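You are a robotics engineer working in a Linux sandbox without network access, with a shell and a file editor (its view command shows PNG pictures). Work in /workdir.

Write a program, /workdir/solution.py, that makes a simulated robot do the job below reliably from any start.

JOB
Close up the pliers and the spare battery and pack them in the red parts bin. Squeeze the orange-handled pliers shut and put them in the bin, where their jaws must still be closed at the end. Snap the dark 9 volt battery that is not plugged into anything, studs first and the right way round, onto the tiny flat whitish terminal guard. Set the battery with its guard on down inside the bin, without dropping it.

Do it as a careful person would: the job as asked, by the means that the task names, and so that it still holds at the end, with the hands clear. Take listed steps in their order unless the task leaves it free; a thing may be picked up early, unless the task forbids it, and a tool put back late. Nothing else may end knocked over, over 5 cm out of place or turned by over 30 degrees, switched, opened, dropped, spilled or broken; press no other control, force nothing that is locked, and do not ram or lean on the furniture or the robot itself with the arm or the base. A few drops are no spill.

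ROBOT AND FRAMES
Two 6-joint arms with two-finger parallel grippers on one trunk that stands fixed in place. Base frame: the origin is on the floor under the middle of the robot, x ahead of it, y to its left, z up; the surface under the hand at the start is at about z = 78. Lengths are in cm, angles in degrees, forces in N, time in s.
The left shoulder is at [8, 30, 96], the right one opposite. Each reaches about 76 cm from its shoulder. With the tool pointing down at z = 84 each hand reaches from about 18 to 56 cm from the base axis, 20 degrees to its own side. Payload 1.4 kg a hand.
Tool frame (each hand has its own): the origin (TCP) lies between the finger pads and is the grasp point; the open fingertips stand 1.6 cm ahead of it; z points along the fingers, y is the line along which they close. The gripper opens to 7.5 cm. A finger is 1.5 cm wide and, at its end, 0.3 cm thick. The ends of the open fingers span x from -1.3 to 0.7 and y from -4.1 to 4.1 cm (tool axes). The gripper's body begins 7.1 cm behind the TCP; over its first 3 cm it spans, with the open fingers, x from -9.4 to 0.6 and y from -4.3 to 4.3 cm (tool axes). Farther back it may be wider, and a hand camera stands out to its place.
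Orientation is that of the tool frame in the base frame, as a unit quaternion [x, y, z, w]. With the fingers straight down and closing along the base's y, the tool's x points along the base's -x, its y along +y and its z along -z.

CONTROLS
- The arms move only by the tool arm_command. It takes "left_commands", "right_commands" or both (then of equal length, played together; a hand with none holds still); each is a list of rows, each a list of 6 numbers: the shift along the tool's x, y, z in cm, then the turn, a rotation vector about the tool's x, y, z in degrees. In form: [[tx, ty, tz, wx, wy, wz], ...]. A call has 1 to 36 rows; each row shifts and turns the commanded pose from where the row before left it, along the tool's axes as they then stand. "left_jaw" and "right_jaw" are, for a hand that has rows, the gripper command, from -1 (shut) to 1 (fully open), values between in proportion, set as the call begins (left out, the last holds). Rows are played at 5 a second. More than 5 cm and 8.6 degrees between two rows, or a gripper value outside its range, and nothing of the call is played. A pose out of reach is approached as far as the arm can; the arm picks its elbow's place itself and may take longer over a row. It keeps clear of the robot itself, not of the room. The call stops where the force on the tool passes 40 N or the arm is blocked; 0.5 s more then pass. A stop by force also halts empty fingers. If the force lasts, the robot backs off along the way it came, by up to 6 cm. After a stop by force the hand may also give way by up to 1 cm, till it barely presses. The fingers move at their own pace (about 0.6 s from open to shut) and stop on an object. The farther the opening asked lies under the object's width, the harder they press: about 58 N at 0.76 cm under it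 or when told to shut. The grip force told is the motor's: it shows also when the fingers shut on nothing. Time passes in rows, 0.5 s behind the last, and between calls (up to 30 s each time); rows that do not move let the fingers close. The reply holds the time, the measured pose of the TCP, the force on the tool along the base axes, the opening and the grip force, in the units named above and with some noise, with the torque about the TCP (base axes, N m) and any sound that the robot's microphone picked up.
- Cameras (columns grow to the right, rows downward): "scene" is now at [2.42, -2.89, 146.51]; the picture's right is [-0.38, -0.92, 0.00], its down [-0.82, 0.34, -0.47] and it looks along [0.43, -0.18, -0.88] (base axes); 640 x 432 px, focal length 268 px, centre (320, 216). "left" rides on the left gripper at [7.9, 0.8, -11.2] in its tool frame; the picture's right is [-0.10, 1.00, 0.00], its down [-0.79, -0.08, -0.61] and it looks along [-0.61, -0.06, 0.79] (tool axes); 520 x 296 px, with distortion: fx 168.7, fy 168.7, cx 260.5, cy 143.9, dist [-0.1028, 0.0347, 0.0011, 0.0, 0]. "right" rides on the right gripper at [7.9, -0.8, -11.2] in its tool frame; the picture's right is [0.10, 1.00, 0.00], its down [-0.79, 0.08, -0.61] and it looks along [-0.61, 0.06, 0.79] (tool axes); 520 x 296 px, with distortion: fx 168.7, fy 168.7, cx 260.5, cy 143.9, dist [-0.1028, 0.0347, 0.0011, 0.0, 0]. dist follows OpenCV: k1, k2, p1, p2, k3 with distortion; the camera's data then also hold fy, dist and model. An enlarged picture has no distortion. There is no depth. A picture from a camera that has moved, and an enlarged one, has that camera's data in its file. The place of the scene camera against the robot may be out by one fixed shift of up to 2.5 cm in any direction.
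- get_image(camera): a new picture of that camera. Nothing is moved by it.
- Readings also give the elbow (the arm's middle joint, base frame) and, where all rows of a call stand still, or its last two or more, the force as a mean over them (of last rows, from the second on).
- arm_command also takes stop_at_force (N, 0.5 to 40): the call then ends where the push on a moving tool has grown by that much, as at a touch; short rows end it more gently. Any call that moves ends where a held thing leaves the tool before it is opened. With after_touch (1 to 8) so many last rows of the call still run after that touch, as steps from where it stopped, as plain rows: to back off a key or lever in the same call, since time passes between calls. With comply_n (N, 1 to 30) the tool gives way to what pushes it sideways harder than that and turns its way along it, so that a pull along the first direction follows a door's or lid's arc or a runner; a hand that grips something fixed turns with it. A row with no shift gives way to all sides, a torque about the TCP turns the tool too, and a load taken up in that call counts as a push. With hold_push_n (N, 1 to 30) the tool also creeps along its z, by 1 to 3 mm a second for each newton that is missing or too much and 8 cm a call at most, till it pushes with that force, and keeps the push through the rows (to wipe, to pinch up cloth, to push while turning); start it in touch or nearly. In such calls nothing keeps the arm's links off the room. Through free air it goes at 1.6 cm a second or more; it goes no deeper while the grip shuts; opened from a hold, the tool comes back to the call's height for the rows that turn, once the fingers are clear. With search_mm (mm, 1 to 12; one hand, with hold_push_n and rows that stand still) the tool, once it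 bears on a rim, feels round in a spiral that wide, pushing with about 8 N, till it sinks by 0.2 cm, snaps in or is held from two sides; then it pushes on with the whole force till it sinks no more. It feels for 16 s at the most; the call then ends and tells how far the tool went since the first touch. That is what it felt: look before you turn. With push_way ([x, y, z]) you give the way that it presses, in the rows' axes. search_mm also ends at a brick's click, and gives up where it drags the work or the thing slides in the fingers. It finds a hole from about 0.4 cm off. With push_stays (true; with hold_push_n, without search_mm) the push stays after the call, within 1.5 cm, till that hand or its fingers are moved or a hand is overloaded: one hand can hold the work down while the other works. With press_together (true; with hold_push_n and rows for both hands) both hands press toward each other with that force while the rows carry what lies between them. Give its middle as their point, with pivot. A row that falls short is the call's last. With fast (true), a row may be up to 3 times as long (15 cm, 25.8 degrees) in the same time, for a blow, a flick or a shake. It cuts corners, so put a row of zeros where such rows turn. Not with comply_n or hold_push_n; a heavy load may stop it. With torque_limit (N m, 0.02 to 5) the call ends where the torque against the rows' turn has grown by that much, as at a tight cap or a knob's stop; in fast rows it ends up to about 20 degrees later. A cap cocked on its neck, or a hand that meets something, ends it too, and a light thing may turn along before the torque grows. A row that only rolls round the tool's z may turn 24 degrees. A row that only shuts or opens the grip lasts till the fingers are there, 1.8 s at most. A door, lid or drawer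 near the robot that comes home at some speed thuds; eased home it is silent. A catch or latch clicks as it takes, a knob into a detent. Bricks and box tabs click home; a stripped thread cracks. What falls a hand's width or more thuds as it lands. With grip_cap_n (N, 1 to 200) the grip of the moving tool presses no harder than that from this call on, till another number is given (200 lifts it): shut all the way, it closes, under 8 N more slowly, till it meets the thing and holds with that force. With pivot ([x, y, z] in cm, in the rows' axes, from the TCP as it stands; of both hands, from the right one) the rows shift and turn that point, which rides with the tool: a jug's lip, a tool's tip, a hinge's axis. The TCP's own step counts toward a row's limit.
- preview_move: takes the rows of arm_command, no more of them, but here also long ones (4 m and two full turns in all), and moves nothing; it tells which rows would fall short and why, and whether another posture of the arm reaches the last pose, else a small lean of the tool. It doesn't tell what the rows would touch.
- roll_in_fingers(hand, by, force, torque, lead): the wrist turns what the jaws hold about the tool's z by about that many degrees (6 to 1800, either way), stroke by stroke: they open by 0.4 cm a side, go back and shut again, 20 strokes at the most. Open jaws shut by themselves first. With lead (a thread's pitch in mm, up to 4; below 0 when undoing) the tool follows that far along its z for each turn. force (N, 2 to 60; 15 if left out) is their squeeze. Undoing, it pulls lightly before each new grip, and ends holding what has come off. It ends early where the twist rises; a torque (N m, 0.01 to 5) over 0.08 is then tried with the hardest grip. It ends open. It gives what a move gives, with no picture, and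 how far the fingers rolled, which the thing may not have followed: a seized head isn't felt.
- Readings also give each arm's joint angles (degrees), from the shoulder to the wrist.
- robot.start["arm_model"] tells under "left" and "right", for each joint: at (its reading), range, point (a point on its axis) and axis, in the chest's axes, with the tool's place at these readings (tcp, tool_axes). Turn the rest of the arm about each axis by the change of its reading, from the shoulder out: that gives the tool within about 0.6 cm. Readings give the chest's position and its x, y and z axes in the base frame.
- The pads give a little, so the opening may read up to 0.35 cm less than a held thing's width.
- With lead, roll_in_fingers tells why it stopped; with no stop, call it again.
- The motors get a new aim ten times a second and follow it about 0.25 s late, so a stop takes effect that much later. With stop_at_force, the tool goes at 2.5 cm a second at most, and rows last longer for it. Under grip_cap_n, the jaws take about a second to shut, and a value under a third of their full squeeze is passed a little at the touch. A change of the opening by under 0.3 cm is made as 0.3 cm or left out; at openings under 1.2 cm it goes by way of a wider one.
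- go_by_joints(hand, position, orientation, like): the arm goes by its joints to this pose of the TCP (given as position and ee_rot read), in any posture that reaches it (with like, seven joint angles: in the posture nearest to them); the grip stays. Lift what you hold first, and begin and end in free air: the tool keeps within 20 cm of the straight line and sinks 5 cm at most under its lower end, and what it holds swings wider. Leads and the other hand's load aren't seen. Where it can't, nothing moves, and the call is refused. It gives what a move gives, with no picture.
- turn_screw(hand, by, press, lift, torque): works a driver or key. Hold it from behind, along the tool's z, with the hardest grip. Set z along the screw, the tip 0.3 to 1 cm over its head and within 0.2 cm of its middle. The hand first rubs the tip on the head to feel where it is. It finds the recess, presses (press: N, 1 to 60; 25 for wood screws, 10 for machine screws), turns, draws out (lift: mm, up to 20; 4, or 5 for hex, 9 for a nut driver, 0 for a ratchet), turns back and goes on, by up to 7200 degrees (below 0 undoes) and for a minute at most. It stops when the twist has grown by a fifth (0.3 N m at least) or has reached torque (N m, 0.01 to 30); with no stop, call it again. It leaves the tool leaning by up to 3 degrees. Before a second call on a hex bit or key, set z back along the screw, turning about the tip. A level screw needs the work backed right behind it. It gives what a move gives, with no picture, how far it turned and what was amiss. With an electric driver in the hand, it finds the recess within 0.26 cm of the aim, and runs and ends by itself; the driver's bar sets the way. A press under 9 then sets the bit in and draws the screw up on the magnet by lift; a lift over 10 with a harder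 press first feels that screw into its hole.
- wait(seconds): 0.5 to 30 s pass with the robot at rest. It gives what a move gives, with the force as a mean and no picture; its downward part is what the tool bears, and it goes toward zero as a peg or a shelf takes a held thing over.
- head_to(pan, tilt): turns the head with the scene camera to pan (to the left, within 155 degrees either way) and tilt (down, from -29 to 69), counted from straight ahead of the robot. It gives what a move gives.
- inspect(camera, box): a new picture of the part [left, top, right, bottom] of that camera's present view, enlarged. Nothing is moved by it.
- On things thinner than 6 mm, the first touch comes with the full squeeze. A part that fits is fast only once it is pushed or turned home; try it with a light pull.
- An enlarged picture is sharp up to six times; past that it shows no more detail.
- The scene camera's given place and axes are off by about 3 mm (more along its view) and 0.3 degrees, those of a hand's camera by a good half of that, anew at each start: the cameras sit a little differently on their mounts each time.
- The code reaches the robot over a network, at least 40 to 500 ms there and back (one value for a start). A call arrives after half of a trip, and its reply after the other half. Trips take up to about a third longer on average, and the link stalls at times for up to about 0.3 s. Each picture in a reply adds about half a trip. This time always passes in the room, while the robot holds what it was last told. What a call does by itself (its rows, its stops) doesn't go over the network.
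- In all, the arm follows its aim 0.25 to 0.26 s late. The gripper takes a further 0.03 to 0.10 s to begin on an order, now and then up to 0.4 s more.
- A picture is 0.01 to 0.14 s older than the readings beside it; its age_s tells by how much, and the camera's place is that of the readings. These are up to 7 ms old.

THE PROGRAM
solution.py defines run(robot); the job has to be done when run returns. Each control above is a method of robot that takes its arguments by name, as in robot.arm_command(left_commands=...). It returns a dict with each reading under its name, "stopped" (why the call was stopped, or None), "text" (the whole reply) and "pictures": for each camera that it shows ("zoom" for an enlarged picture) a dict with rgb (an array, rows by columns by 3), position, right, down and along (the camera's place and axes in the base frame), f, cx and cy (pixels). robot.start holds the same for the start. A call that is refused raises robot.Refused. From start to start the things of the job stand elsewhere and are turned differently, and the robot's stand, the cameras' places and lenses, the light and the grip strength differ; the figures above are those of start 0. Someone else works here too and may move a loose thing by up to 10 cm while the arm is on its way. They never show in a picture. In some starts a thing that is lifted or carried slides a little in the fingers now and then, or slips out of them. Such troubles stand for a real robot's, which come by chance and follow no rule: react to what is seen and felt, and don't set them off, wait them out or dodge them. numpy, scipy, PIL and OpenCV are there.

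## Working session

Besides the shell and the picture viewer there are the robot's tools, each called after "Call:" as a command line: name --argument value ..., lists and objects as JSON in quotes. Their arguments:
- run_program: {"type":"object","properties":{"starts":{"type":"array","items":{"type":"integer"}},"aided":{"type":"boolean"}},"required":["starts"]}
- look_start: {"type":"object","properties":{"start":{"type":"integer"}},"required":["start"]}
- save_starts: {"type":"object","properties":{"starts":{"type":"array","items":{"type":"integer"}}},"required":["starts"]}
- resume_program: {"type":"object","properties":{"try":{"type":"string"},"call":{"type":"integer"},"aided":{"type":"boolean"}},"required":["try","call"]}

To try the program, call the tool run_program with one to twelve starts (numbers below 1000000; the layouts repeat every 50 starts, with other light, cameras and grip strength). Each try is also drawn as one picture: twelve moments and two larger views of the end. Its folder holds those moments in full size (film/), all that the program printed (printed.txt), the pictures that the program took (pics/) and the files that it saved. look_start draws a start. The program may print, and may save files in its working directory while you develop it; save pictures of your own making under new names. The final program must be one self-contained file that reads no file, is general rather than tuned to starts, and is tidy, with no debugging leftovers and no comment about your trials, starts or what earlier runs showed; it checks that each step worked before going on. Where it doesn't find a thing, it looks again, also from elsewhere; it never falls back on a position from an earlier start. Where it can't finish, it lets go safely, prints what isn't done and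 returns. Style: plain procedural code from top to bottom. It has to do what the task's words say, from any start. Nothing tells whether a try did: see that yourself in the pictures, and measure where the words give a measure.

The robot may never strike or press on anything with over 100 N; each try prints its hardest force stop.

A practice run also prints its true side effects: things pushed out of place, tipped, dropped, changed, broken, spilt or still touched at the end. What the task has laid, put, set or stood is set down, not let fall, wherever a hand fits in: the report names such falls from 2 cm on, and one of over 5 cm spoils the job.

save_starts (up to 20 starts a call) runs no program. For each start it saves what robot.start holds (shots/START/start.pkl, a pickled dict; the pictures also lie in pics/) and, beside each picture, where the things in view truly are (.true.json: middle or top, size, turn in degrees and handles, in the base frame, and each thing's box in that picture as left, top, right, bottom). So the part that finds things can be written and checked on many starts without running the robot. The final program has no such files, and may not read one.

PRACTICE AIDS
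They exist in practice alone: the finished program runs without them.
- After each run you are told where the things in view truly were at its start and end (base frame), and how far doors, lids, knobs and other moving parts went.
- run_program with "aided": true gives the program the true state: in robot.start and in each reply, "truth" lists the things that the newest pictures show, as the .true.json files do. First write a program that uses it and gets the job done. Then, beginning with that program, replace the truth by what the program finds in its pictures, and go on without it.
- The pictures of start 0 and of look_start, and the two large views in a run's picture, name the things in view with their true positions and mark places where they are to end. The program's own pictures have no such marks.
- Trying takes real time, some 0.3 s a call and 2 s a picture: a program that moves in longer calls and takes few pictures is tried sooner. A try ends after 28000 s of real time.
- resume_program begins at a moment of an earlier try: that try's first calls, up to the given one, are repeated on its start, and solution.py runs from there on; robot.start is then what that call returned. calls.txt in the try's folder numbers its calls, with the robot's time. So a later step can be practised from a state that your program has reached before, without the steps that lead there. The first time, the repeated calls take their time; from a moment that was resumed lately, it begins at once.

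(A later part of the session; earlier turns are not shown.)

```bash
cd /workdir && cat src/c_sight.py
```

```text
# ---------------------------------------------------------------- pictures

GRID = block(np.arange(12, 84, 0.25), np.arange(-60, 60, 0.25), (TABLE,)).reshape(288, 480, 3)
WITHIN_REACH = (GRID[..., 0] < 76) & (abs(GRID[..., 1]) < 52)
ON_TABLE = np.eye(3)
HALF_TURN = frame(axes=turn("z", 180))


def as_view(picture, correction):
    pose = frame(picture["position"], Rotation.from_matrix(np.c_[picture["right"], picture["down"], picture["along"]]).as_matrix())
    return {"rgb": picture["rgb"], "pose": correction @ pose, "f": picture["f"], "centre": np.array([picture["cx"], picture["cy"]])}


def project(view, points):
    local = (points - view["pose"][:3, 3]) @ view["pose"][:3, :3]
    return view["centre"] + view["f"] * local[..., :2] / np.maximum(local[..., 2:], 0.1)


def whole_view(camera):
    return cameras[camera] if camera == "scene" else dict(cameras[camera], pose=tool(camera) @ cameras[camera]["pose"])


def picture(camera, points, margin=0.0):
    """An enlarged picture of the part of the view in which the points lie, with so many cm around them."""
    whole = whole_view(camera)
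    size = np.array(whole["rgb"].shape[1::-1])
    pixels = np.clip(project(whole, points), 0, size)
    extent = np.ptp(pixels, axis=0) + 2 * margin * whole["f"] / norm(points - whole["pose"][:3, 3], axis=1).min()
    half = size / 2 * np.clip((extent / size).max(), 1 / 6, 1)
    middle = np.clip((pixels.min(0) + pixels.max(0)) / 2, half, size - half)
    box = [int(round(value)) for value in np.r_[middle - half, middle + half]]
    correction = frame((0, 0, state["head error"])) if camera == "scene" else tool(camera) @ inv(reading(camera))
    return dict(as_view(link["robot"].inspect(camera=camera, box=box)["pictures"]["zoom"], correction), camera=camera)


def picture_of(camera, name, margin):
    return picture(camera, apply(things[name], shape_of(name)["points"]), margin)


def pierced(eye, points, pose, planes, margin=0.0, beyond=False):
    """Whether the lines of sight to the points pass through a convex piece, before the points or also beyond them."""
    normals = planes[:, :3] @ pose[:3, :3].T
    outside = normals @ (eye - pose[:3, 3]) + planes[:, 3] - margin
    rates = (points - eye) @ normals.T + 1e-9
    crossings = -outside / rates
    enter, leave = np.where(rates < 0, crossings, 0).max(1), np.where(rates > 0, crossings, 9).min(1)
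    return np.maximum(enter, 0) < (leave if beyond else np.minimum(leave, 1 - 0.6 / norm(points - eye, axis=1)))


def in_sight(hand, pose, points, margin):
    """Whether the camera of a hand at that pose shows the points, well clear of its fingers and by a margin of the bin."""
    view = dict(cameras[hand], pose=pose @ cameras[hand]["pose"])
    shown = (abs(project(view, points) / view["centre"] - 1) < 0.75).all(1)
    for place, body, clear in ((pose, hand_shape(hand, gap_of(hand)), 0.8), (things["bin"], bin_shape(), margin)):
        for part in body["pieces"][:5]:
            shown &= ~pierced(view["pose"][:3, 3], points, place, part["planes"], clear)
    return shown


def outline(view, name, pose, body=None):
    """The points of a thing's outline that the view shows, the ways out of the outline there and their colour cues."""
    body = body or shape_of(name)
    eye = view["pose"][:3, 3]
    points, ways, first, second = (body["edges"] @ pose[:3, :3].T).transpose(1, 0, 2)
    points = points + pose[:3, 3]
    rays = points - eye
    out = np.cross(rays, ways)
    pixels = project(view, points)
    keep = ((rays * first).sum(1) * (rays * second).sum(1) < 0) & (norm(out, axis=1) > 0.3 * norm(rays, axis=1))
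    keep &= (pixels > 4).all(1) & (pixels < np.array(view["rgb"].shape[1::-1]) - 5).all(1)
    out = out[keep] * (np.sign((out * (first + second)).sum(1)) / (norm(out, axis=1) + 1e-9))[keep, None]
    points, cues = points[keep], body["cues"][keep].astype(int)
    hidden = np.any([pierced(eye, points + 0.05 * out, pose, part["planes"], beyond=True) for part in body["pieces"]], 0) & (cues < LABEL)
    for other in set(things) - {name}:
        for part in shape_of(other)["pieces"]:
            hidden |= pierced(eye, points, things[other], part["planes"], 0.1, beyond=other != "bin" and name != "battery")
            if other == "bin" and name == "pliers":
                cues[(cues == GRIP) & pierced(eye, points, things[other], part["planes"], beyond=True)] = GRIP_ON_RED
    if view["camera"] != "scene":
        for part in hand_shape(view["camera"], gap_of(view["camera"]))["pieces"][:5]:
            hidden |= pierced(eye, points, tool(view["camera"]), part["planes"], 0.2, beyond=True)
    return points[~hidden], out[~hidden], cues[~hidden]


def across(view, out):
    """The outline's normals in the picture."""
    normals = out @ view["pose"][:3, :2]
    return normals / norm(normals, axis=1)[:, None]


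def contrast(view, blur, pixels, normals, cues):
    """How much each point's cue falls from inside to outside, at each of its places in the picture."""
    result = np.full(pixels.shape[:2], -1, "f4")
    for cue in np.unique(cues):
        some = cues == cue
        for mix in CUES[cue]:
            if (mix, blur) not in view:
                smooth = cv2.GaussianBlur(view["rgb"] @ np.float32(mix), (0, 0), blur)
                view[mix, blur] = np.dstack([cv2.Sobel(smooth, -1, way, 1 - way, ksize=1) for way in (1, 0)]) * (-1.25 * blur / 255)
            slopes = cv2.remap(view[mix, blur], pixels[some].astype("f4"), None, cv2.INTER_LINEAR)
            result[some] = np.maximum(result[some], (slopes * normals[some, None]).sum(2))
    return result


def pixels_per_cm(view, name, pose):
    return view["f"] / norm(middle_of(name, pose) - view["pose"][:3, 3])


def search(view, name, poses, reach, axes=ON_TABLE):
    """Slides the thing from each of the poses along the first two axes. Gives how well its outline fits at best, and where."""
    scale = pixels_per_cm(view, name, poses[0])
    step = max(2 / scale, reach / 14)
    shifts = block(*[np.arange(-(reach // step), reach // step + 1) * step] * 2, (0,)) @ axes.T
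    best = -1, poses[0]
    for pose in poses:
        points, out, cues = outline(view, name, pose)
        if len(points) > 20:
            points, out, cues = (values[::len(points) // 70 + 1] for values in (points, out, cues))
            falls = contrast(view, min(round(step * scale), 8), project(view, points[:, None] + shifts), across(view, out), cues)
            scores = np.clip(falls, -0.03, 0.12).mean(0)
            if scores.max() > best[0]:
                best = scores.max(), moved(pose, shifts[scores.argmax()])
    return best


def fit(view, name, pose, spread, prior=None, axes=ON_TABLE, about=None):
    """Pulls the outline onto the picture's edges. Gives the share of it that then lies on an edge, and the pose.

    spread tells how far the pose may be from the prior along the axes and round them (about a point), in cm and degrees.
    """
    prior, stiffness = pose if prior is None else prior, np.array(spread, float) ** -2
    about = middle_of(name, prior) if about is None else about
    extent = min(shape_of(name)["size"] * pixels_per_cm(view, name, pose), 500)
    leeway = max(1.5, extent / 125)
    for span in np.geomspace(max(extent / 16, 6), 2 * leeway, 8):
        points, out, cues = outline(view, name, pose)
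        if len(points) < 25:
            return 0.0, pose
        normals, trials = across(view, out), np.linspace(-span, span, 41)
        falls = contrast(view, 1.2 if span < 10 else 2, project(view, points)[:, None] + normals[:, None] * trials[:, None], normals, cues)
        best = (falls * (1 - 0.4 * (trials / span) ** 2)).argmax(1)
        peaks = falls[np.arange(len(points)), best]
        lobes = np.maximum(falls - 0.6 * peaks[:, None], 0) * (abs(trials - trials[best, None]) < 3)
        offsets = lobes @ trials / (lobes.sum(1) + 1e-9)
        middle = apply(pose @ inv(prior), about)
        gains = view["f"] / ((points - view["pose"][:3, 3]) @ view["pose"][:3, 2]) / norm(out @ view["pose"][:3, :2], axis=1)
        effects = gains[:, None] * np.c_[out @ axes, np.radians(np.cross(points - middle, out) @ axes)]
        away = np.r_[(middle - about) @ axes, difference(prior, pose)[1] @ axes]
        change, noise = np.zeros(6), span / 4
        for _ in range(6):
            weights = np.clip(peaks / 0.1, 0, 1) ** 2 / (1 + ((offsets - effects @ change) / noise) ** 2) ** 2 / noise ** 2 / 4
            change = np.linalg.solve(effects.T * weights @ effects + np.diag(stiffness), effects.T * weights @ offsets - stiffness * away)
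        pose = moved(turned(pose, rotation(axes @ change[3:]), middle), axes @ change[:3])
    return np.mean((abs(offsets - effects @ change) < leeway) & (peaks > 0.03)), pose


def spun(name, pose, angles, axis=(0, 0, 1)):
    return [turned(pose, rotation(np.multiply(axis, angle)), middle_of(name, pose)) for angle in angles]


# ---------------------------------------------------------------- finding the things

def from_above(view, height):
    """Maps over the table's grid, at that height, of where the view shows each colour."""
    rgb = cv2.remap(view["rgb"], project(view, GRID + (0, 0, height)).astype("f4"), None, cv2.INTER_LINEAR) + 6.0
    red, green, blue = rgb.transpose(2, 0, 1)
    wood = np.median(rgb[(red > 1.15 * green) & (red < 1.9 * green) & (green > 1.35 * blue)], axis=0)
    shown = rgb.sum(2) > 18
    red, green, blue = np.log(rgb / wood).transpose(2, 0, 1)
    warm, cool = red - green, blue - green
    return {"wood": (abs(warm) < 0.25) & (cool < 0.4) & (red > -0.8), "bin": warm > 0.3,
            "pliers": (warm > 0.3) & (cool < 0.4) & (red > 0), "battery": (red < -0.75) & (warm < 0.25) & shown,
            "guard": (blue > 0.55) & (cool > 0.4) & (warm < 0)}


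def blurred(mask, cm):
    return cv2.GaussianBlur(mask.astype("f4"), (0, 0), cm * 4)


def likely_places(view, name):
    """Places where the view shows a patch of the thing's colour and size that is no other known thing, the likeliest first."""
    height, size = {"bin": (6, 6), "pliers": (1, 4), "battery": (2.3, 1), "guard": (0.3, 0.8)}[name]
    colours = from_above(view, height)
    score = blurred(colours[name], size)
    if name in ("battery", "guard"):
        score -= 1.5 * blurred(~colours["wood"] & ~colours["bin"], 3)
    peaks = (score == cv2.dilate(score, np.ones((8 * int(size + 1) + 1,) * 2))) & (score > 0.03) & WITHIN_REACH
    places = GRID[peaks][np.argsort(GRID[peaks][:, 0] / 200 - score[peaks])]
    known = [(things[other], shape_of(other)) for other in set(things) - {"bin"}]
    for pose, body in (known + [(tool(hand), hand_shape(hand, gap_of(hand))) for hand in SIDE]) * (name != "bin"):
        for part in body["pieces"][:5 if body["size"] > 25 else None]:
            places = places[~pierced(view["pose"][:3, 3], places + (0, 0, height), pose, part["planes"], 0.5, beyond=True)]
    return places[:3]


def refind(view, name, pose, reach):
    """Fits a thing near a pose. Gives the share of its outline that fits, and the pose."""
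    pose = search(view, name, spun(name, pose, (-10, -5, 0, 5, 10)), reach)[1]
    tilt = 1.5 if name == "battery" else 0.2
    share, pose = fit(view, name, pose, (3, 3, 1.5 if name == "bin" else 0.6, tilt, tilt, 10))
    if name != "pliers":
        return share, pose
    trials = []
    for state["opening"] in sorted({min(max(state["opening"] + more, 0), PLIERS_OPEN) for more in range(-6, 7, 3)}):
        trials.append((*fit(view, "pliers", pose, (1, 1, 0.3, 0.2, 0.2, 4)), state["opening"]))
    share, pose, state["opening"] = max(trials, key=lambda trial: trial[0] - trial[2] / 200)
    return share, pose


def backing(view, name, share, pose, expected=0):
    """The share of an outline that fits, counted less where few of its points show, or fewer than expected."""
    needed = max({"bin": 100, "pliers": 130, "battery": 70, "guard": 70}[name], expected)
    return share * min(len(outline(view, name, pose)[0]) / needed, 1)


def guesses(view, name, last):
    """Close pictures, each with a rough pose for the thing: where it was last, then at the likely places for it."""
    if last is not None and backing(view, name, 1, last) > 0.6:
        yield picture(view["camera"], apply(last, shape_of(name)["points"]), 2.5), last
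    reach = {"bin": 5, "pliers": 5, "battery": 2, "guard": 1}[name]
    forms = [(state["opening"], state["face"], side) for side in ((0, 0), (90, 0), (0, 90))[:3 if name == "battery" else 1]]
    if name == "pliers":
        forms = [(opening, face, (0, 0)) for opening in range(PLIERS_OPEN, -1, -5) for face in (1, -1)]
    for place in likely_places(view, name):
        close = picture(view["camera"], place + block((0,), (0,), (0, 9 if name == "bin" else 2)), shape_of(name)["size"] / 2 + reach)
        trials = []
        for state["opening"], state["face"], side in forms:
            pose = levelled(name, frame(place, turn("xy", side)) @ frame(-shape_of(name)["middle"]))
            angles = range(-180, 0 if reach < 5 and 90 not in side else 180, 10 if reach < 5 else 6)
            pose = search(close, name, spun(name, pose, angles), reach)[1]
            share, pose = fit(close, name, pose, (3, 3, 1.5 if name == "bin" else 0.3, 0.5, 0.5, 8))
            if name == "battery":
                share, pose = refind(close, name, levelled(name, pose), 1)
            trials.append((backing(close, name, share, pose) - 0.1 * any(side), pose, state["opening"], state["face"]))
            if trials[-1][0] > 0.9 and name == "pliers":
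                break
        _, pose, state["opening"], state["face"] = max(trials, key=lambda trial: trial[0])
        yield close, levelled(name, front_found(close, pose) if name == "bin" else pose)


def find(view, name, last):
    """Keeps the pose of a thing at which its outline fits best, if that is good enough; better still for it to have left the bin."""
    best = {"bin": 0.6, "pliers": 0.68, "battery": 0.7, "guard": 0.75}[name], None, None, state["opening"], state["face"]
    for close, pose in guesses(view, name, last):
        share, pose = refind(close, name, pose, 1.5)
        score = backing(close, name, share, pose) - 0.12 * (last is not None and in_bin(name, last) and not in_bin(name, pose))
        best = max(best, (score, close, pose, state["opening"], state["face"]), key=lambda trial: trial[0])
        if best[0] > 0.8:
            break
    _, close, pose, state["opening"], state["face"] = best
    if close:
        if name == "bin" and view["camera"] == "scene":
            state["head error"] += TABLE - pose[2, 3]
        things[name] = levelled(name, pose)
        if name == "guard":
            find_ring(close)


def face_on(view, pose, height, half=(1.3, 0.7)):
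    """The brightness over a thing's face at that height of its frame, 20 cells to the cm, with its x along the rows."""
    cells = block(np.linspace(-half[0], half[0], round(40 * half[0]) + 1), np.linspace(-half[1], half[1], round(40 * half[1]) + 1), (height,))
    pixels = project(view, apply(pose, cells)).astype("f4").reshape(round(40 * half[0]) + 1, -1, 2)
    return cv2.remap(view["rgb"].mean(2, dtype="f4"), pixels, None, cv2.INTER_LINEAR)


def front_found(view, pose):
    """The bin's pose, turned if need be so that its front, where the table shows over the low wall, lies toward -y."""
    ends = block(np.linspace(-5.5, 5.5, 12), (-11.55, 11.55), np.linspace(7.5, 12, 10))
    for place, part in itertools.product((pose, pose @ HALF_TURN), bin_shape()["pieces"][1:]):
        ends = ends[~pierced(view["pose"][:3, 3], apply(pose, ends), place, part["planes"], 0.15, beyond=True)]
    pixels = np.clip(project(view, apply(pose, ends)), 0, np.array(view["rgb"].shape[1::-1]) - 1).astype(int)
    red, green, _ = view["rgb"][pixels[:, 1], pixels[:, 0]].T
    return pose if ends[:, 1] @ np.where(red > 2.1 * green, 1, -1) >= 0 else pose @ HALF_TURN


def find_ring(view):
    """Turns the guard's frame so that its ring, which casts more shade than its small stud, lies toward +x."""
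    face = face_on(view, things["guard"], GUARD_TOP + 0.1)
    shade = np.maximum(np.median(face) - face, 0) ** 2
    if shade[:len(face) // 2].sum() > shade[len(face) // 2:].sum():
        things["guard"] = things["guard"] @ HALF_TURN


def read_studs(view):
    """How much the carried battery's end looks as believed, with its small stud toward +x, and how much the other way round."""
    face = np.sqrt(face_on(view, things["battery"], 0.05, (6, 6)))
    face += dice.normal(0, 0.1, face.shape)     # blank parts must match nothing
    scores = {1: 0, -1: 0}
    for scale in (19, 21, 23):
        radii = norm(np.mgrid[-12:13, -12:13], axis=0) / scale
        ring, stud = (cv2.matchTemplate(face, blurred(pattern, 0.25), cv2.TM_CCOEFF_NORMED, mask=(radii < 0.52).astype("f4"))
                      for pattern in (abs(radii - 0.36) < 0.06, radii < 0.28))
        for way, aside in itertools.product(scores, range(-7, 8)):
            scores[way] = max(scores[way], np.minimum(stud, np.roll(ring, (way * round(1.27 * scale), aside), (0, 1))).max())
    return scores.values()


def map_free_table(view):
    """Keeps, for each place on the grid, how far it is from the table's edge and from all that is not part of the job."""
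    wood = cv2.morphologyEx(from_above(view, 0)["wood"].astype("u1"), cv2.MORPH_OPEN, np.ones((9, 9)))
    top = cv2.fillConvexPoly(np.zeros_like(wood), cv2.convexHull(cv2.findNonZero(wood)), 1)
    free = cv2.morphologyEx(wood, cv2.MORPH_CLOSE, np.ones((3, 3))).ravel() > 0
    for name in set(things) - {"bin"}:
        for part in shape_of(name)["pieces"]:
            free[~free] = pierced(view["pose"][:3, 3], GRID.reshape(-1, 3)[~free], things[name], part["planes"], 1.5, beyond=True)
    state["free"] = cv2.distanceTransform(free.reshape(top.shape) * top, cv2.DIST_L2, 5) / 4
```

```bash
cd /workdir && cat src/d_motion.py src/e_look.py
```

```text
# ---------------------------------------------------------------- moving

STIFFNESS = np.array([80, 80, 80, 12, 10, 10])      # of the joints, N m per radian
SHOULDER = np.array([0, 1, 0, 0, 0, 0])
FIRM = 33           # N, the hardest push


def note(reply):
    link.update(reply)
    if held:
        things[held["name"]] = tool(held["hand"]) @ held["pose"]
    if "snap" in str(reply.get("heard")) and held.get("name") == "battery":
        state["guarded"] = True


def apart(pose, other):
    """How far apart poses are, in cm, with 2.5 degrees counted as a cm."""
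    shift, angle = difference(pose, other)
    return np.maximum(norm(shift, axis=-1), norm(angle, axis=-1) / 2.5)


def joint_effects(hand, q):
    """How the tool shifts and turns (rows) for a degree of each joint (columns)."""
    return np.concatenate(difference(tool_poses(hand, q), tool_poses(hand, q + np.eye(6))), -1).T


def carry_error(hand, start):
    """Much of the error in a hand's readings lies in its joints' zeros, so it changes on the way from the start."""
    old, new = (joint_effects(hand, q) * (1, 1, 1, 2, 2, 2) for q in joints(hand, np.array([start, tool(hand)]))[0])
    off = np.r_[error[hand][0], rotation_vector(error[hand][1])]
    off += (new - old) @ old.T @ np.linalg.solve(old @ old.T + np.diag((2.4, 2.4, 2.4, 0.6, 0.6, 0.6)), off)
    error[hand] = off[:3], rotation(off[3:])
    note({})


def setting_out(hand):
    """Where the hand is, leaving out that part of its lag which only large turns of the joints would make good."""
    q, weights = joints(hand, as_seen(hand, wanted[hand]))[0], np.array((1, 1, 1, 0.25, 0.25, 0.25))
    effects, lag = joint_effects(hand, q).T * weights, np.concatenate(difference(wanted[hand], reading(hand))) * weights
    return as_read(hand, tool_poses(hand, q + np.linalg.solve(effects @ effects.T + 0.007 * np.eye(6), effects @ lag))[0])


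def strain(hand):
    return aim[hand][:3, 3] - reading(hand)[:3, 3]


def command(hand, poses):
    """Moves the hand's aim by the steps from where the hand is through the poses."""
    way = [setting_out(hand), *as_read(hand, tool_poses(hand, joints(hand, poses)[0]))]
    wanted[hand] = way[-1]
    play(hand, way)


def play(hand, poses):
    """Moves the hand's aim by the steps between the poses."""
    way = [poses[0]]
    for pose in poses[1:]:
        count = int(apart(way[-1], pose) / 3) + 1
        way += list(between(way[-1], pose, np.arange(1, count + 1) / count))
    steps = inv(way[:-1]) @ way[1:]
    note(link["robot"].arm_command(**{hand + "_commands": np.c_[steps[:, :3, 3], rotation_vector(steps[:, :3, :3])].tolist()}))
    aim[hand] = aim[hand] @ inv(way[0]) @ way[-1]
    stopped = link["stopped"] or "out of reach" in link["text"] and f"the {hand} arm is at the end of its reach"
    if stopped:
        aim[hand] = wanted[hand] = reading(hand)
    if held.get("hand") == hand and gap_of(hand) < held["gap"] - 1:
        name = held["name"]
        held.clear()
        things[name] = levelled(name, things[name])
        raise Trouble(f"the {name} slipped out of the fingers")
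    if stopped:
        raise Trouble(stopped)


def set_gap(hand, gap, force=200):
    note(link["robot"].arm_command(**{hand + "_commands": [[0.0] * 6], hand + "_jaw": 2 * gap / FULL_GAP - 1}, grip_cap_n=force))
    note(link["robot"].wait(seconds=0.5))


def follow(hand, path, carefully, watch=False):
    """Goes along a path, watching the bin if told so; carefully, in short steps and no further if the hand is held up."""
    length = np.r_[0, np.cumsum(apart(path[:-1], path[1:]))]
    step, rows = (0.6, 2) if carefully else (2, 7)
    marks = path[np.searchsorted(length, np.linspace(0, length[-1], int(length[-1] / step) + 2)[1:] - 1e-6)]
    most = max(4.5, norm(strain(hand)) + 1.5)
    for count, first in enumerate(range(0, len(marks), rows)):
        start = tool(hand)
        command(hand, marks[first:first + rows])
        carry_error(hand, start)
        if carefully and norm(strain(hand)) > most:
            wanted[hand] = reading(hand)
            play(hand, [aim[hand], wanted[hand]])
            raise Trouble(f"the {hand} hand was held up")
        if watch and (count % 3 == 2 or not carefully):
            sight_bin(hand, 1.0 if carefully else 2.5)


def settle(hand, goal, tolerance=0.15):
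    for _ in range(4):
        if apart(tool(hand), goal) > tolerance:
            command(hand, goal)


def rise(hand, height=HOVER):
    follow(hand, raised(tool(hand), np.linspace(0, height, 50)), carefully=True)


def lower(hand, goal, beyond=0.0):
    """Goes straight down to the goal, or so far beyond it, unless the hand meets something. Gives the least height over the goal.

    High above the goal a lag is more likely the joints' friction than a touch, so more of it is borne there.
    """
    free, limit = strain(hand)[2], 2.0
    while (height := tool(hand)[2, 3] - goal[2, 3]) > 0.07 - beyond:
        step = min(0.6 if height > 1.5 else 0.3, height + beyond)
        command(hand, raised(goal, height - step))
        if height - (tool(hand)[2, 3] - goal[2, 3]) > max(0.5 * step, 0.08):
            free, limit = min(free, strain(hand)[2]), 0.8
        elif free - strain(hand)[2] > np.clip(1.5 * height, limit, 3.5):
            height = tool(hand)[2, 3] - goal[2, 3]
            command(hand, raised(goal, height + 0.7 * (free - strain(hand)[2])))
            break
    return height


def hop(hand, goal):
    """Lifts the hand and brings it down at a goal nearby; from the end of one hop the next is exact to some tenths of a mm.

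    The shoulder lifts alone till its play is taken up, or the wrist would drag what lies under the hand. All joints
    then come in from one side at an even pace, so that their friction and play leave them alike each time.
    """
    up = joints(hand, raised(tool(hand), np.array([0, 0.6, 1.2])))[0]
    q, above = joints(hand, raised(goal, np.array([0, 2.2])))[0]
    bend = np.copysign(max(2 - abs(above[2] - q[2]), 0), above[2] - q[2])
    descent = np.outer((1, 1, 0.75, 0.5, 0.25, 0), above - q + (-0.8, 0, bend, -bend, 1.6, 1.6))
    wanted[hand] = as_read(hand, goal)
    play(hand, as_read(hand, tool_poses(hand, np.vstack([up[0] + (up - up[0]) * SHOULDER, q + descent]))))


def nodded(hand, depths):
    """The tool's poses as the shoulder alone takes it down by these depths."""
    q = joints(hand, tool(hand))[0]
    heights = tool_poses(hand, q + np.outer((0, 1), SHOULDER))[:, 2, 3]
    return tool_poses(hand, q + np.outer(depths, SHOULDER) / (heights[0] - heights[1]))


def press(hand, point):
    """Pushes straight down on a point that the hand bears on, harder and harder till the guard snaps on, and eases off."""
    q = joints(hand, tool(hand))[0]
    start = tool_poses(hand, q)[0]
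    rises = apply(tool_poses(hand, q + np.eye(6)) @ inv(start), point)[:, 2] - point[2]
    aims = tool_poses(hand, q - np.outer(np.arange(60), np.degrees(np.degrees(rises) / 100 / STIFFNESS)))
    push = 0
    while not state["guarded"] and (more := min(int((FIRM - norm(link[hand + "_contact_force"])) * 0.6), 6, len(aims) - 1 - push)) > 0:
        play(hand, aims[push:push + more + 1])
        push += more
    if push:
        play(hand, aims[np.linspace(push, 0, 12).round().astype(int)])


def travel(hand, goal):
    """Takes the hand to the goal. Before a tight last stretch it looks anew; it gives up there if its load has slid."""
    for last_stretch in (False, True):
        path, least = route(hand, goal)
        room = room_to_pass(hand, path[::10])
        if least < min(room[0], 0) - 0.5:
            raise Trouble(f"the {hand} hand has no free way")
        roomy = np.flatnonzero(room > 2) * 10
        start, end = (len(path), len(path)) if last_stretch or not len(roomy) else (roomy[0], roomy[-1] + 1)
        if start > 0:
            follow(hand, path[:start + 1], carefully=True, watch=start == len(path))
        if end > start + 1:
            follow(hand, path[start:end], carefully=False, watch=end < len(path))
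        if end == len(path):
            break
        if held.get("hand") == hand and check_grip() > 0.6:
            return False
    settle(hand, goal, 0.4)
    return True


def park(*hands):
    for hand in hands:
        if apart(tool(hand), parked(hand)) > 4:
            travel(hand, parked(hand))


def withdraw():
    """Takes both hands up from whatever they are near, and parks them."""
    for hand in sorted(SIDE, key=lambda hand: -apart(tool(hand), parked(hand))):
        if tool(hand)[2, 3] < TABLE + 7:
            rise(hand)
        park(hand)


# ---------------------------------------------------------------- looking

def correct(hand, change):
    """Sets the hand's readings right, so that what it saw at some pose comes to lie at change @ pose."""
    shift, angle = difference(reading(hand), change @ tool(hand))
    error[hand] = shift, rotation(angle)
    note({})


def sight_bin(hand, reach=2.5):
    """Sets the hand's readings right by the bin, if its camera shows enough of that. reach tells how far off they may be.

    Where the bin does not show as expected, the head looks whether it still stands in its place.
    """
    known = things["bin"]
    if len(outline(whole_view(hand), "bin", known)[0]) < 30 + 20 * min(reach, 3):
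        return False
    view = picture_of(hand, "bin", reach)
    pose = search(view, "bin", spun("bin", known, np.arange(-2, 3) * reach * 0.6), reach)[1] if reach > 1 else known
    for _ in range(2):
        share, pose = fit(view, "bin", pose, reach * np.array((0.3, 0.3, 0.2, 0.6, 0.6, 0.6)), known, about=tool(hand)[:3, 3])
    if share > 0.6:
        correct(hand, known @ inv(pose))
    elif share < 0.45:
        seen = search(picture_of("scene", "bin", 10), "bin", spun("bin", known, range(-40, 41, 5)), 10)[1]
        if apart(seen, known) > 2.2:
            raise Trouble("the bin has been moved")
    return share > 0.6


def look(hand, name, reach=2.5, moved_itself=True):
    """Finds a thing that lies before the hand's camera anew, and sets the hand's height and tilt right by it.

    Where the thing is not taken to have moved, the rest of the difference is put down to the hand as well.
    """
    opening = state["opening"]
    share, pose = refind(picture_of(hand, name, reach), name, things[name], reach)
    if share < 0.55:
        state["opening"] = opening
        raise Trouble(f"the {name} cannot be seen in the expected place")
    if moved_itself:
        things[name] = levelled(name, pose)
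    correct(hand, things[name] @ inv(pose))


def check_grip():
    """Finds how the carried thing lies in the fingers, if the camera shows that. Gives how far it has slid.

    Where it does not lie as believed, it is tried swung and slid between the pads; a large change has to fit much better.
    """
    name, hand, before = held["name"], held["hand"], held["pose"]
    view, axes, middle = picture_of(hand, name, 1.0), tool(hand)[:3, [0, 2, 1]], tool(hand)[:3, 3]
    share, pose = fit(view, name, things[name], (0.3, 0.3, 0.2, 1, 1, 1), axes=axes, about=middle)
    trials, expected = [(0.5, things[name]), (share, pose)], len(outline(view, name, pose)[0])
    if share < 0.78 and name != "guard":
        angles = np.vstack([np.outer(np.arange(-36, 37, 6), axes[:, 2]), np.outer((-3, 3), things[name][:3, 2])])
        for swung in (turned(things[name], rotation(angle), middle) for angle in angles):
            for start in (swung, search(view, name, [swung], 1.2, axes)[1]):
                share, pose = fit(view, name, start, (0.5, 0.5, 0.2, 2, 2, 4), axes=axes, about=middle)
                shift, angle = apply(pose @ inv(things[name]), middle) - middle, difference(things[name], pose)[1]
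                trials.append((backing(view, name, share, pose, expected) - 0.05 - norm(shift) / 15 - norm(angle) / 200, pose))
    held.update(pose=inv(tool(hand)) @ max(trials, key=lambda trial: trial[0])[1], gap=gap_of(hand))
    note({})
    return norm(apply(held["pose"], shape_of(name)["points"]) - apply(before, shape_of(name)["points"]), axis=1).max()


def misfit(height):
    """The shift and the turn that would bring the carried battery square over the guard, from so far above its studs."""
    hand = held["hand"]
    view = picture(hand, np.vstack([apply(things[name], shape_of(name)["points"]) for name in ("battery", "guard")]), 0.8)
    battery = fit(view, "battery", things["battery"], (0.15, 0.15, 0.1, 0.7, 0.7, 0.7), axes=tool(hand)[:3, [0, 2, 1]])[1]
    held["pose"], things["battery"] = inv(tool(hand)) @ battery, battery
    table = lowest(battery, block((-0.7, 0.7), (-0.2, 0.2), (0,))) - height - STUDS_MEET
    guard = search(view, "guard", spun("guard", resting("guard", things["guard"], table), (-10, -5, 0, 5, 10)), 0.8)[1]
    share, guard = fit(view, "guard", guard, (1, 1, 0.01, 0.1, 0.1, 10))
    if share < 0.5:
        raise Trouble("the guard cannot be seen under the battery")
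    things["guard"] = levelled("guard", guard)
    shift, angle = difference(battery, guard)
    return shift * (1, 1, 0), angle * (0, 0, 1)


def check_guard():
    """Looks whether the guard hangs under the lifted battery or still lies on the table; a snap that was heard counts too."""
    view = picture(held["hand"], np.array([things[name][:3, 3] for name in ("battery", "guard")]), 2.5)
    heard, state["guarded"] = state["guarded"], False
    lying = fit(view, "guard", search(view, "guard", [things["guard"]], 1.0)[1], (0.5, 0.5, 0.3, 0.2, 0.2, 5))[0]
    hanging = fit(view, "guard", things["battery"] @ frame((0, 0, -GUARD_TOP)), (0.15, 0.15, 0.1, 1, 1, 2))[0]
    state["guarded"] = bool(hanging + 0.6 * heard > lying + 0.5)


def look_out(places, chances):
    """Takes a free hand to where its camera shows the likeliest of the places from nearby. Gives the hand and what it shows."""
    offers = []
    for hand in sorted(set(SIDE) - {held.get("hand")}):
        poses = frame(dice.uniform((26, -42, 91), (64, 42, 104), (1500, 3)), pointing(*dice.uniform((-80, -10), (80, 50), (1500, 2)).T[..., None]))
        poses = poses[joints(hand, poses)[1] > 8]
        for pose in poses[room_to_pass(hand, poses) > AMPLE + 1]:
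            offers.append((hand, pose, in_sight(hand, pose, places, 0.3) * np.clip(2 - norm(places - pose[:3, 3], axis=1) / 25, 0, 1)))
    hand, pose, shown = max(offers, key=lambda offer: offer[2] @ chances)
    travel(hand, pose)
    sight_bin(hand)
    return hand, shown


def seek(camera, names, before):
    """Looks with a camera for those of the things that are still missing. Gives the ones that remain so."""
    if missing := [name for name in names if name not in things]:
        view = picture(camera, GRID.reshape(-1, 3))
        for name in missing:
            find(view, name, before.get(name))
    return [name for name in names if name not in things]


def places_for(names, before):
    """Points at which missing things may be, and their chances: on the things as they last lay, and on the table around."""
    bodies = [apply(before[name], shape_of(name)["points"]) for name in names if name in before]
    table = GRID[::10, ::10][WITHIN_REACH[::10, ::10]] + (0, 0, 1.5)
    away = np.min([norm(table - points.mean(0), axis=1) for points in bodies or [things["bin"][None, :3, 3]]], axis=0)
    return np.vstack([table, *bodies]), np.concatenate([1 / (1 + (away / 7) ** 4), *[np.full(len(body), 600 / len(body)) for body in bodies]])


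def survey(names):
    """Finds the bin and these things from the head, and whatever it misses from the hands, in one place after another.

    After repeated trouble the hands look for all of them, from nearer by. What was last known to lie in the bin, and
    shows nowhere, is taken to lie there still.
    """
    withdraw()
    before = dict(things)
    packed = [name for name in things if is_packed(name)]
    for name in ("bin", *names):
        things.pop(name, None)
    if all(seek(camera, ["bin"], before) for camera in ("scene", *SIDE)):
        things.update(before)
        raise Trouble("the bin cannot be found")
    for name in packed:
        (before if name in names else things)[name] = things["bin"] @ inv(before["bin"]) @ before[name]
    missing = seek("scene", names, before) if state["troubles"] % 4 < 3 else names
    for hand in SIDE:
        sight_bin(hand, 6.0)
    places, chances = places_for(missing, before)
    for count in range(6):
        if set(missing) - set(packed) or missing and count < 2:
            hand, shown = look_out(places, chances)
            chances *= 1 - 0.97 * shown
            missing = seek(hand, names, before)
            park(hand)
    things.update({name: before[name] for name in missing if name in packed})
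    map_free_table(picture("scene", GRID.reshape(-1, 3)))
    for name in set(missing) - set(packed):
        raise Trouble(f"the {name} cannot be found")
    if "battery" in names:
        state["studs seen"] = False
```

```bash
cd /workdir && cat src/f_job.py
```

```text
# ---------------------------------------------------------------- handling

THINGS = ("pliers", "battery", "guard")
ROUNDS = 20         # steps that are begun at most, counting those that are begun again
SHUT = 3            # degrees of opening up to which the pliers count as shut


def close_round(name, hand, grip, width):
    """Brings the open fingers down round a thing and shuts them."""
    park(other_hand(hand))
    set_gap(hand, min(width + PLAY_TO_GRIP, FULL_GAP))
    travel(hand, raised(on_floor(things[name] @ grip), HOVER))
    look(hand, name, moved_itself=sight_bin(hand))
    if rooms(name, things[name][None], [(hand, grip, width, 0)])[0, 0] < -0.3:
        raise Trouble(f"the {name} lies where the {hand} hand has no room")
    settle(hand, raised(on_floor(things[name] @ grip), HOVER - 1))
    look(hand, name, 0.7)
    beyond = 0.8 if name == "guard" else 0
    if lower(hand, on_floor(things[name] @ grip), beyond) > 0.5 + beyond:
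        rise(hand)
        raise Trouble(f"the fingers did not get down beside the {name}")
    set_gap(hand, 0, 20 if name == "guard" else 200)


def open_and_rise(hand, play):
    held.clear()
    set_gap(hand, min(gap_of(hand) + play, FULL_GAP))
    rise(hand)


def pick_up(name, hand, grip, width):
    close_round(name, hand, grip, width)
    if not 1.2 < gap_of(hand) < width + 0.5:
        open_and_rise(hand, 2 * PLAY_TO_GRIP)
        raise Trouble(f"the fingers did not shut on the {name}")
    pose = inv(tool(hand)) @ things[name]
    pose = squared(pose, (0, 1, 0), apply(pose, grip[:3, 3]))
    if name == "pliers":
        pose = pose @ turned(np.eye(4), turn("z", FLANKS * state["face"]), grip[:3, 3])
    held.update(name=name, hand=hand, gap=gap_of(hand), pose=moved(pose, apply(pose, grip[:3, 3]) * (0, -1, 0)))
    rise(hand)
    check_grip()


def set_down(goal):
    """Lowers the carried thing till it bears on what is under it and lets go. On the table it looks whether that has stayed."""
    name, hand = held["name"], held["hand"]
    settle(hand, raised(goal, HOVER) @ inv(held["pose"]))
    if abs(lower(hand, goal @ inv(held["pose"]), beyond=1.2)) > 1.15:
        rise(hand)
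        raise Trouble(f"the {name} did not come down where it should")
    things[name] = levelled(name, things[name])
    open_and_rise(hand, PLAY_TO_LEAVE + 0.2 if in_bin(name, goal) else PLAY_TO_GRIP)
    if not is_packed(name):
        look(hand, name, 1.5)


def bring_over(name, goals, onto=None):
    """Carries a thing till it hangs over one of the goals, gripping it anew on the way where need be. Gives that goal."""
    for _ in range(12):
        hand, grip, width, goal, final = choose(name, goals(name), onto)
        if not held:
            pick_up(name, hand, grip, width)
        elif onto and not state["studs seen"]:
            look_at_studs()
        elif travel(hand, raised(goal, HOVER) @ grip) and check_grip() < 0.8:
            if final:
                return goal
            set_down(goal)
    raise Trouble(f"the {name} could not be brought into place")


def look_at_studs():
    """Turns the battery's studs toward the other hand's camera, and its frame so that the small stud lies toward +x."""
    hand, camera = held["hand"], other_hand(held["hand"])
    set_gap(camera, 1.5)
    places = GRID[::8, ::8][state["free"][::8, ::8] > 5]
    poses = frame(dice.choice(places, 20000) + np.outer(dice.uniform(5, 20, 20000), (0, 0, 1)), Rotation.random(20000, dice).as_matrix())
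    rays = poses[:, :3, 3] - whole_view(camera)["pose"][:3, 3]
    facing = (rays * poses[:, :3, 2]).sum(1) / norm(rays, axis=1)
    q, slack = joints(hand, poses @ inv(held["pose"]))
    cost = norm(rays, axis=1) / 20 - 4 * facing + poses[:, 2, 3] / 10 + abs(q - joints(hand, tool(hand))[0]).max(1) / 60
    good = np.flatnonzero((facing > 0.75) & (slack > 8) & (norm(rays, axis=1) > 25) & in_sight(camera, tool(camera), poses[:, :3, 3], 3))
    good = good[room_to_pass(hand, poses[good] @ inv(held["pose"])) > AMPLE]
    if not len(good):
        raise Trouble("the battery's studs cannot be turned toward a camera")
    travel(hand, poses[good[cost[good].argmin()]] @ inv(held["pose"]))
    check_grip()
    believed, other_way = read_studs(picture(camera, things["battery"][None, :3, 3], 5.5))
    set_gap(camera, FULL_GAP)
    state["studs seen"] = abs(believed - other_way) > 0.2
    if state["studs seen"] and other_way > believed:
        held["pose"] = held["pose"] @ HALF_TURN
        note({})


# ---------------------------------------------------------------- the job

def squeeze_pliers():
    grips = grips_of("jaws")
    worth = enough(rooms("pliers", things["pliers"][None], grips)[:, 0]) - [grip[3] for grip in grips]
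    hand, grip, width, _ = grips[worth.argmax()]
    if worth.max() < enough(-0.4):
        raise Trouble("no hand has room to squeeze the pliers")
    close_round("pliers", hand, grip, width)
    state["opening"] = 0
    open_and_rise(hand, PLAY_TO_GRIP)
    look(hand, "pliers", 1.5)
    if state["opening"] > SHUT:
        raise Trouble("the pliers did not shut")


def pack_pliers():
    if held and held["name"] != "pliers":
        let_go()
    if state["opening"] > SHUT and not held:
        squeeze_pliers()
    if not is_packed("pliers"):
        set_down(bring_over("pliers", goals_in_bin))


def line_up(level, offset):
    """Hops till the shoulder's arc would land the battery's studs on the guard's, off by so much.

    The studs meet a little above the level at which they come to bear on each other.
    """
    hand = held["hand"]
    goal = raised(tool(hand), 1.4)
    for count in range(12):
        hop(hand, goal)
        height = tool(hand)[2, 3] - level
        shift, angle = misfit(height)
        start, end = apply(nodded(hand, (0, 1)), held["pose"][:3, 3])
        miss = (shift + offset - (end - start) * (height - 0.1)) * (1, 1, 0)
        if height < 0.7 and norm(miss) < 0.07 and norm(angle) < 2.5:
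            break
        goal = turned(tool(hand), rotation(angle), things["battery"][:3, 3])
        goal = moved(goal, (miss + (end - start) * (height - 0.5)) * (1 if count < 2 else 0.6))


def seat_battery(offset, drift):
    """Sets the battery's studs on the guard's, off by so much, presses and lifts it again.

    Once touched, the guard goes along with the battery. So a first touch only tells its height, and the battery is
    lined up just above that. What a landing still misses by is added to the drift that the next one allows for.
    """
    hand = held["hand"]
    seated = frame((0, 0, STUDS_MEET)) @ inv(held["pose"])
    settle(hand, raised(things["guard"] @ seated, 2))
    look(hand, "guard", 0.7)
    lower(hand, things["guard"] @ seated, beyond=1.0)
    level = tool(hand)[2, 3]
    for tolerance in (0.13, 0.15, 0.18, 0.2):
        if state["guarded"]:
            break
        line_up(level, offset + drift)
        for _ in range(3):
            if (height := tool(hand)[2, 3] - level) > 0.1:
                play(hand, as_read(hand, nodded(hand, np.linspace(0, height + 0.1, 4))))
        miss = misfit(0)[0] + offset
        log('MISS', miss[:2], 'offset', offset[:2], 'drift', drift[:2])
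        drift += 0.35 * miss
        if norm(miss) < tolerance:
            break
    press(hand, things["battery"][:3, 3])
    hop(hand, raised(tool(hand), 1.5))
    rise(hand, HOVER - 1.5)


def make_room_for_snapping():
    """Moves the guard to a better place, where the battery could hardly be set onto it as it lies."""
    if held.get("name") == "battery" and ease_of_snapping(things["guard"][None])[0] < enough(1):
        set_down(bring_over("battery", goals_on_table))
    if held.get("name") == "guard" or not held and ease_of_snapping(things["guard"][None])[0] < ease_of_snapping(goals_on_table("guard")[0]).max() - 0.15:
        set_down(bring_over("guard", goals_for_guard))


def snap_battery():
    make_room_for_snapping()
    bring_over("battery", goals_on_guard, "guard")
    sight_bin(held["hand"])
    drift = np.zeros(3)
    for offset in ((0, 0), (0, 0), (0.1, 0), (-0.05, 0.09), (-0.05, -0.09)):
        look(held["hand"], "guard")
        seat_battery(np.r_[offset, 0], drift)
        check_grip()
        check_guard()
        if state["guarded"]:
            return
    set_down(bring_over("battery", goals_on_table))
    raise Trouble("the battery does not snap onto the guard")


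def pack_battery():
    set_down(bring_over("battery", goals_in_bin))


def steps_left():
    """The steps that are not done, as far as is known, each with the words that tell so."""
    steps = [(is_packed("pliers") and state["opening"] <= SHUT, pack_pliers, "the pliers are not packed shut"),
             (state["guarded"], snap_battery, "the guard is not on the battery"),
             (state["guarded"] and is_packed("battery"), pack_battery, "the battery is not packed")]
    return [(step, words) for done, step, words in steps if not done]


def let_go():
    """Puts down what is still carried: on free table, or failing that on what lies under it."""
    try:
        set_down(bring_over(held["name"], goals_on_table))
    except Trouble:
        if held:
            lower(held["hand"], resting(held["name"], things[held["name"]]) @ inv(held["pose"]), beyond=1.2)
            open_and_rise(held["hand"], PLAY_TO_GRIP)


def begin(robot):
    link["robot"] = robot
    note(robot.start)
    state.update({"opening": PLIERS_OPEN, "face": 1, "guarded": False, "studs seen": False, "head error": 0.0, "troubles": 0})
    for hand in SIDE:
        error[hand], aim[hand], wanted[hand] = (np.zeros(3), np.eye(3)), reading(hand), reading(hand)
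        cameras[hand] = dict(as_view(robot.start["pictures"][hand], inv(reading(hand))), camera=hand)
    note(robot.head_to(pan=0, tilt=57))
    cameras["scene"] = dict(as_view(robot.get_image(camera="scene")["pictures"]["scene"], np.eye(4)), camera="scene")


def run(robot):
    """Looks round after each step, and goes on with the first one that is not seen to be done."""
    begin(robot)
    for _ in range(ROUNDS):
        try:
            if state["guarded"]:
                things.pop("guard", None)
            names = [name for name in THINGS[:2 if state["guarded"] else 3] if name != held.get("name")]
            survey([name for name in names if not (held and is_packed(name))])
            if not steps_left():
                break
            if held.get("troubles", 0) > 1:
                let_go()
            steps_left()[0][0]()
            state["troubles"] = 0
        except (Trouble, robot.Refused) as trouble:
            print(f"Trouble: {trouble}.")
            state["troubles"] += 1
            if held:
                held["troubles"] = held.get("troubles", 0) + 1
    try:
        if held:
            let_go()
        withdraw()
    except (Trouble, robot.Refused) as trouble:
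        print(f"Trouble: {trouble}.")
    print("Not done: " + "; ".join(words for _, words in steps_left()) + "." if steps_left() else "Done.")
```

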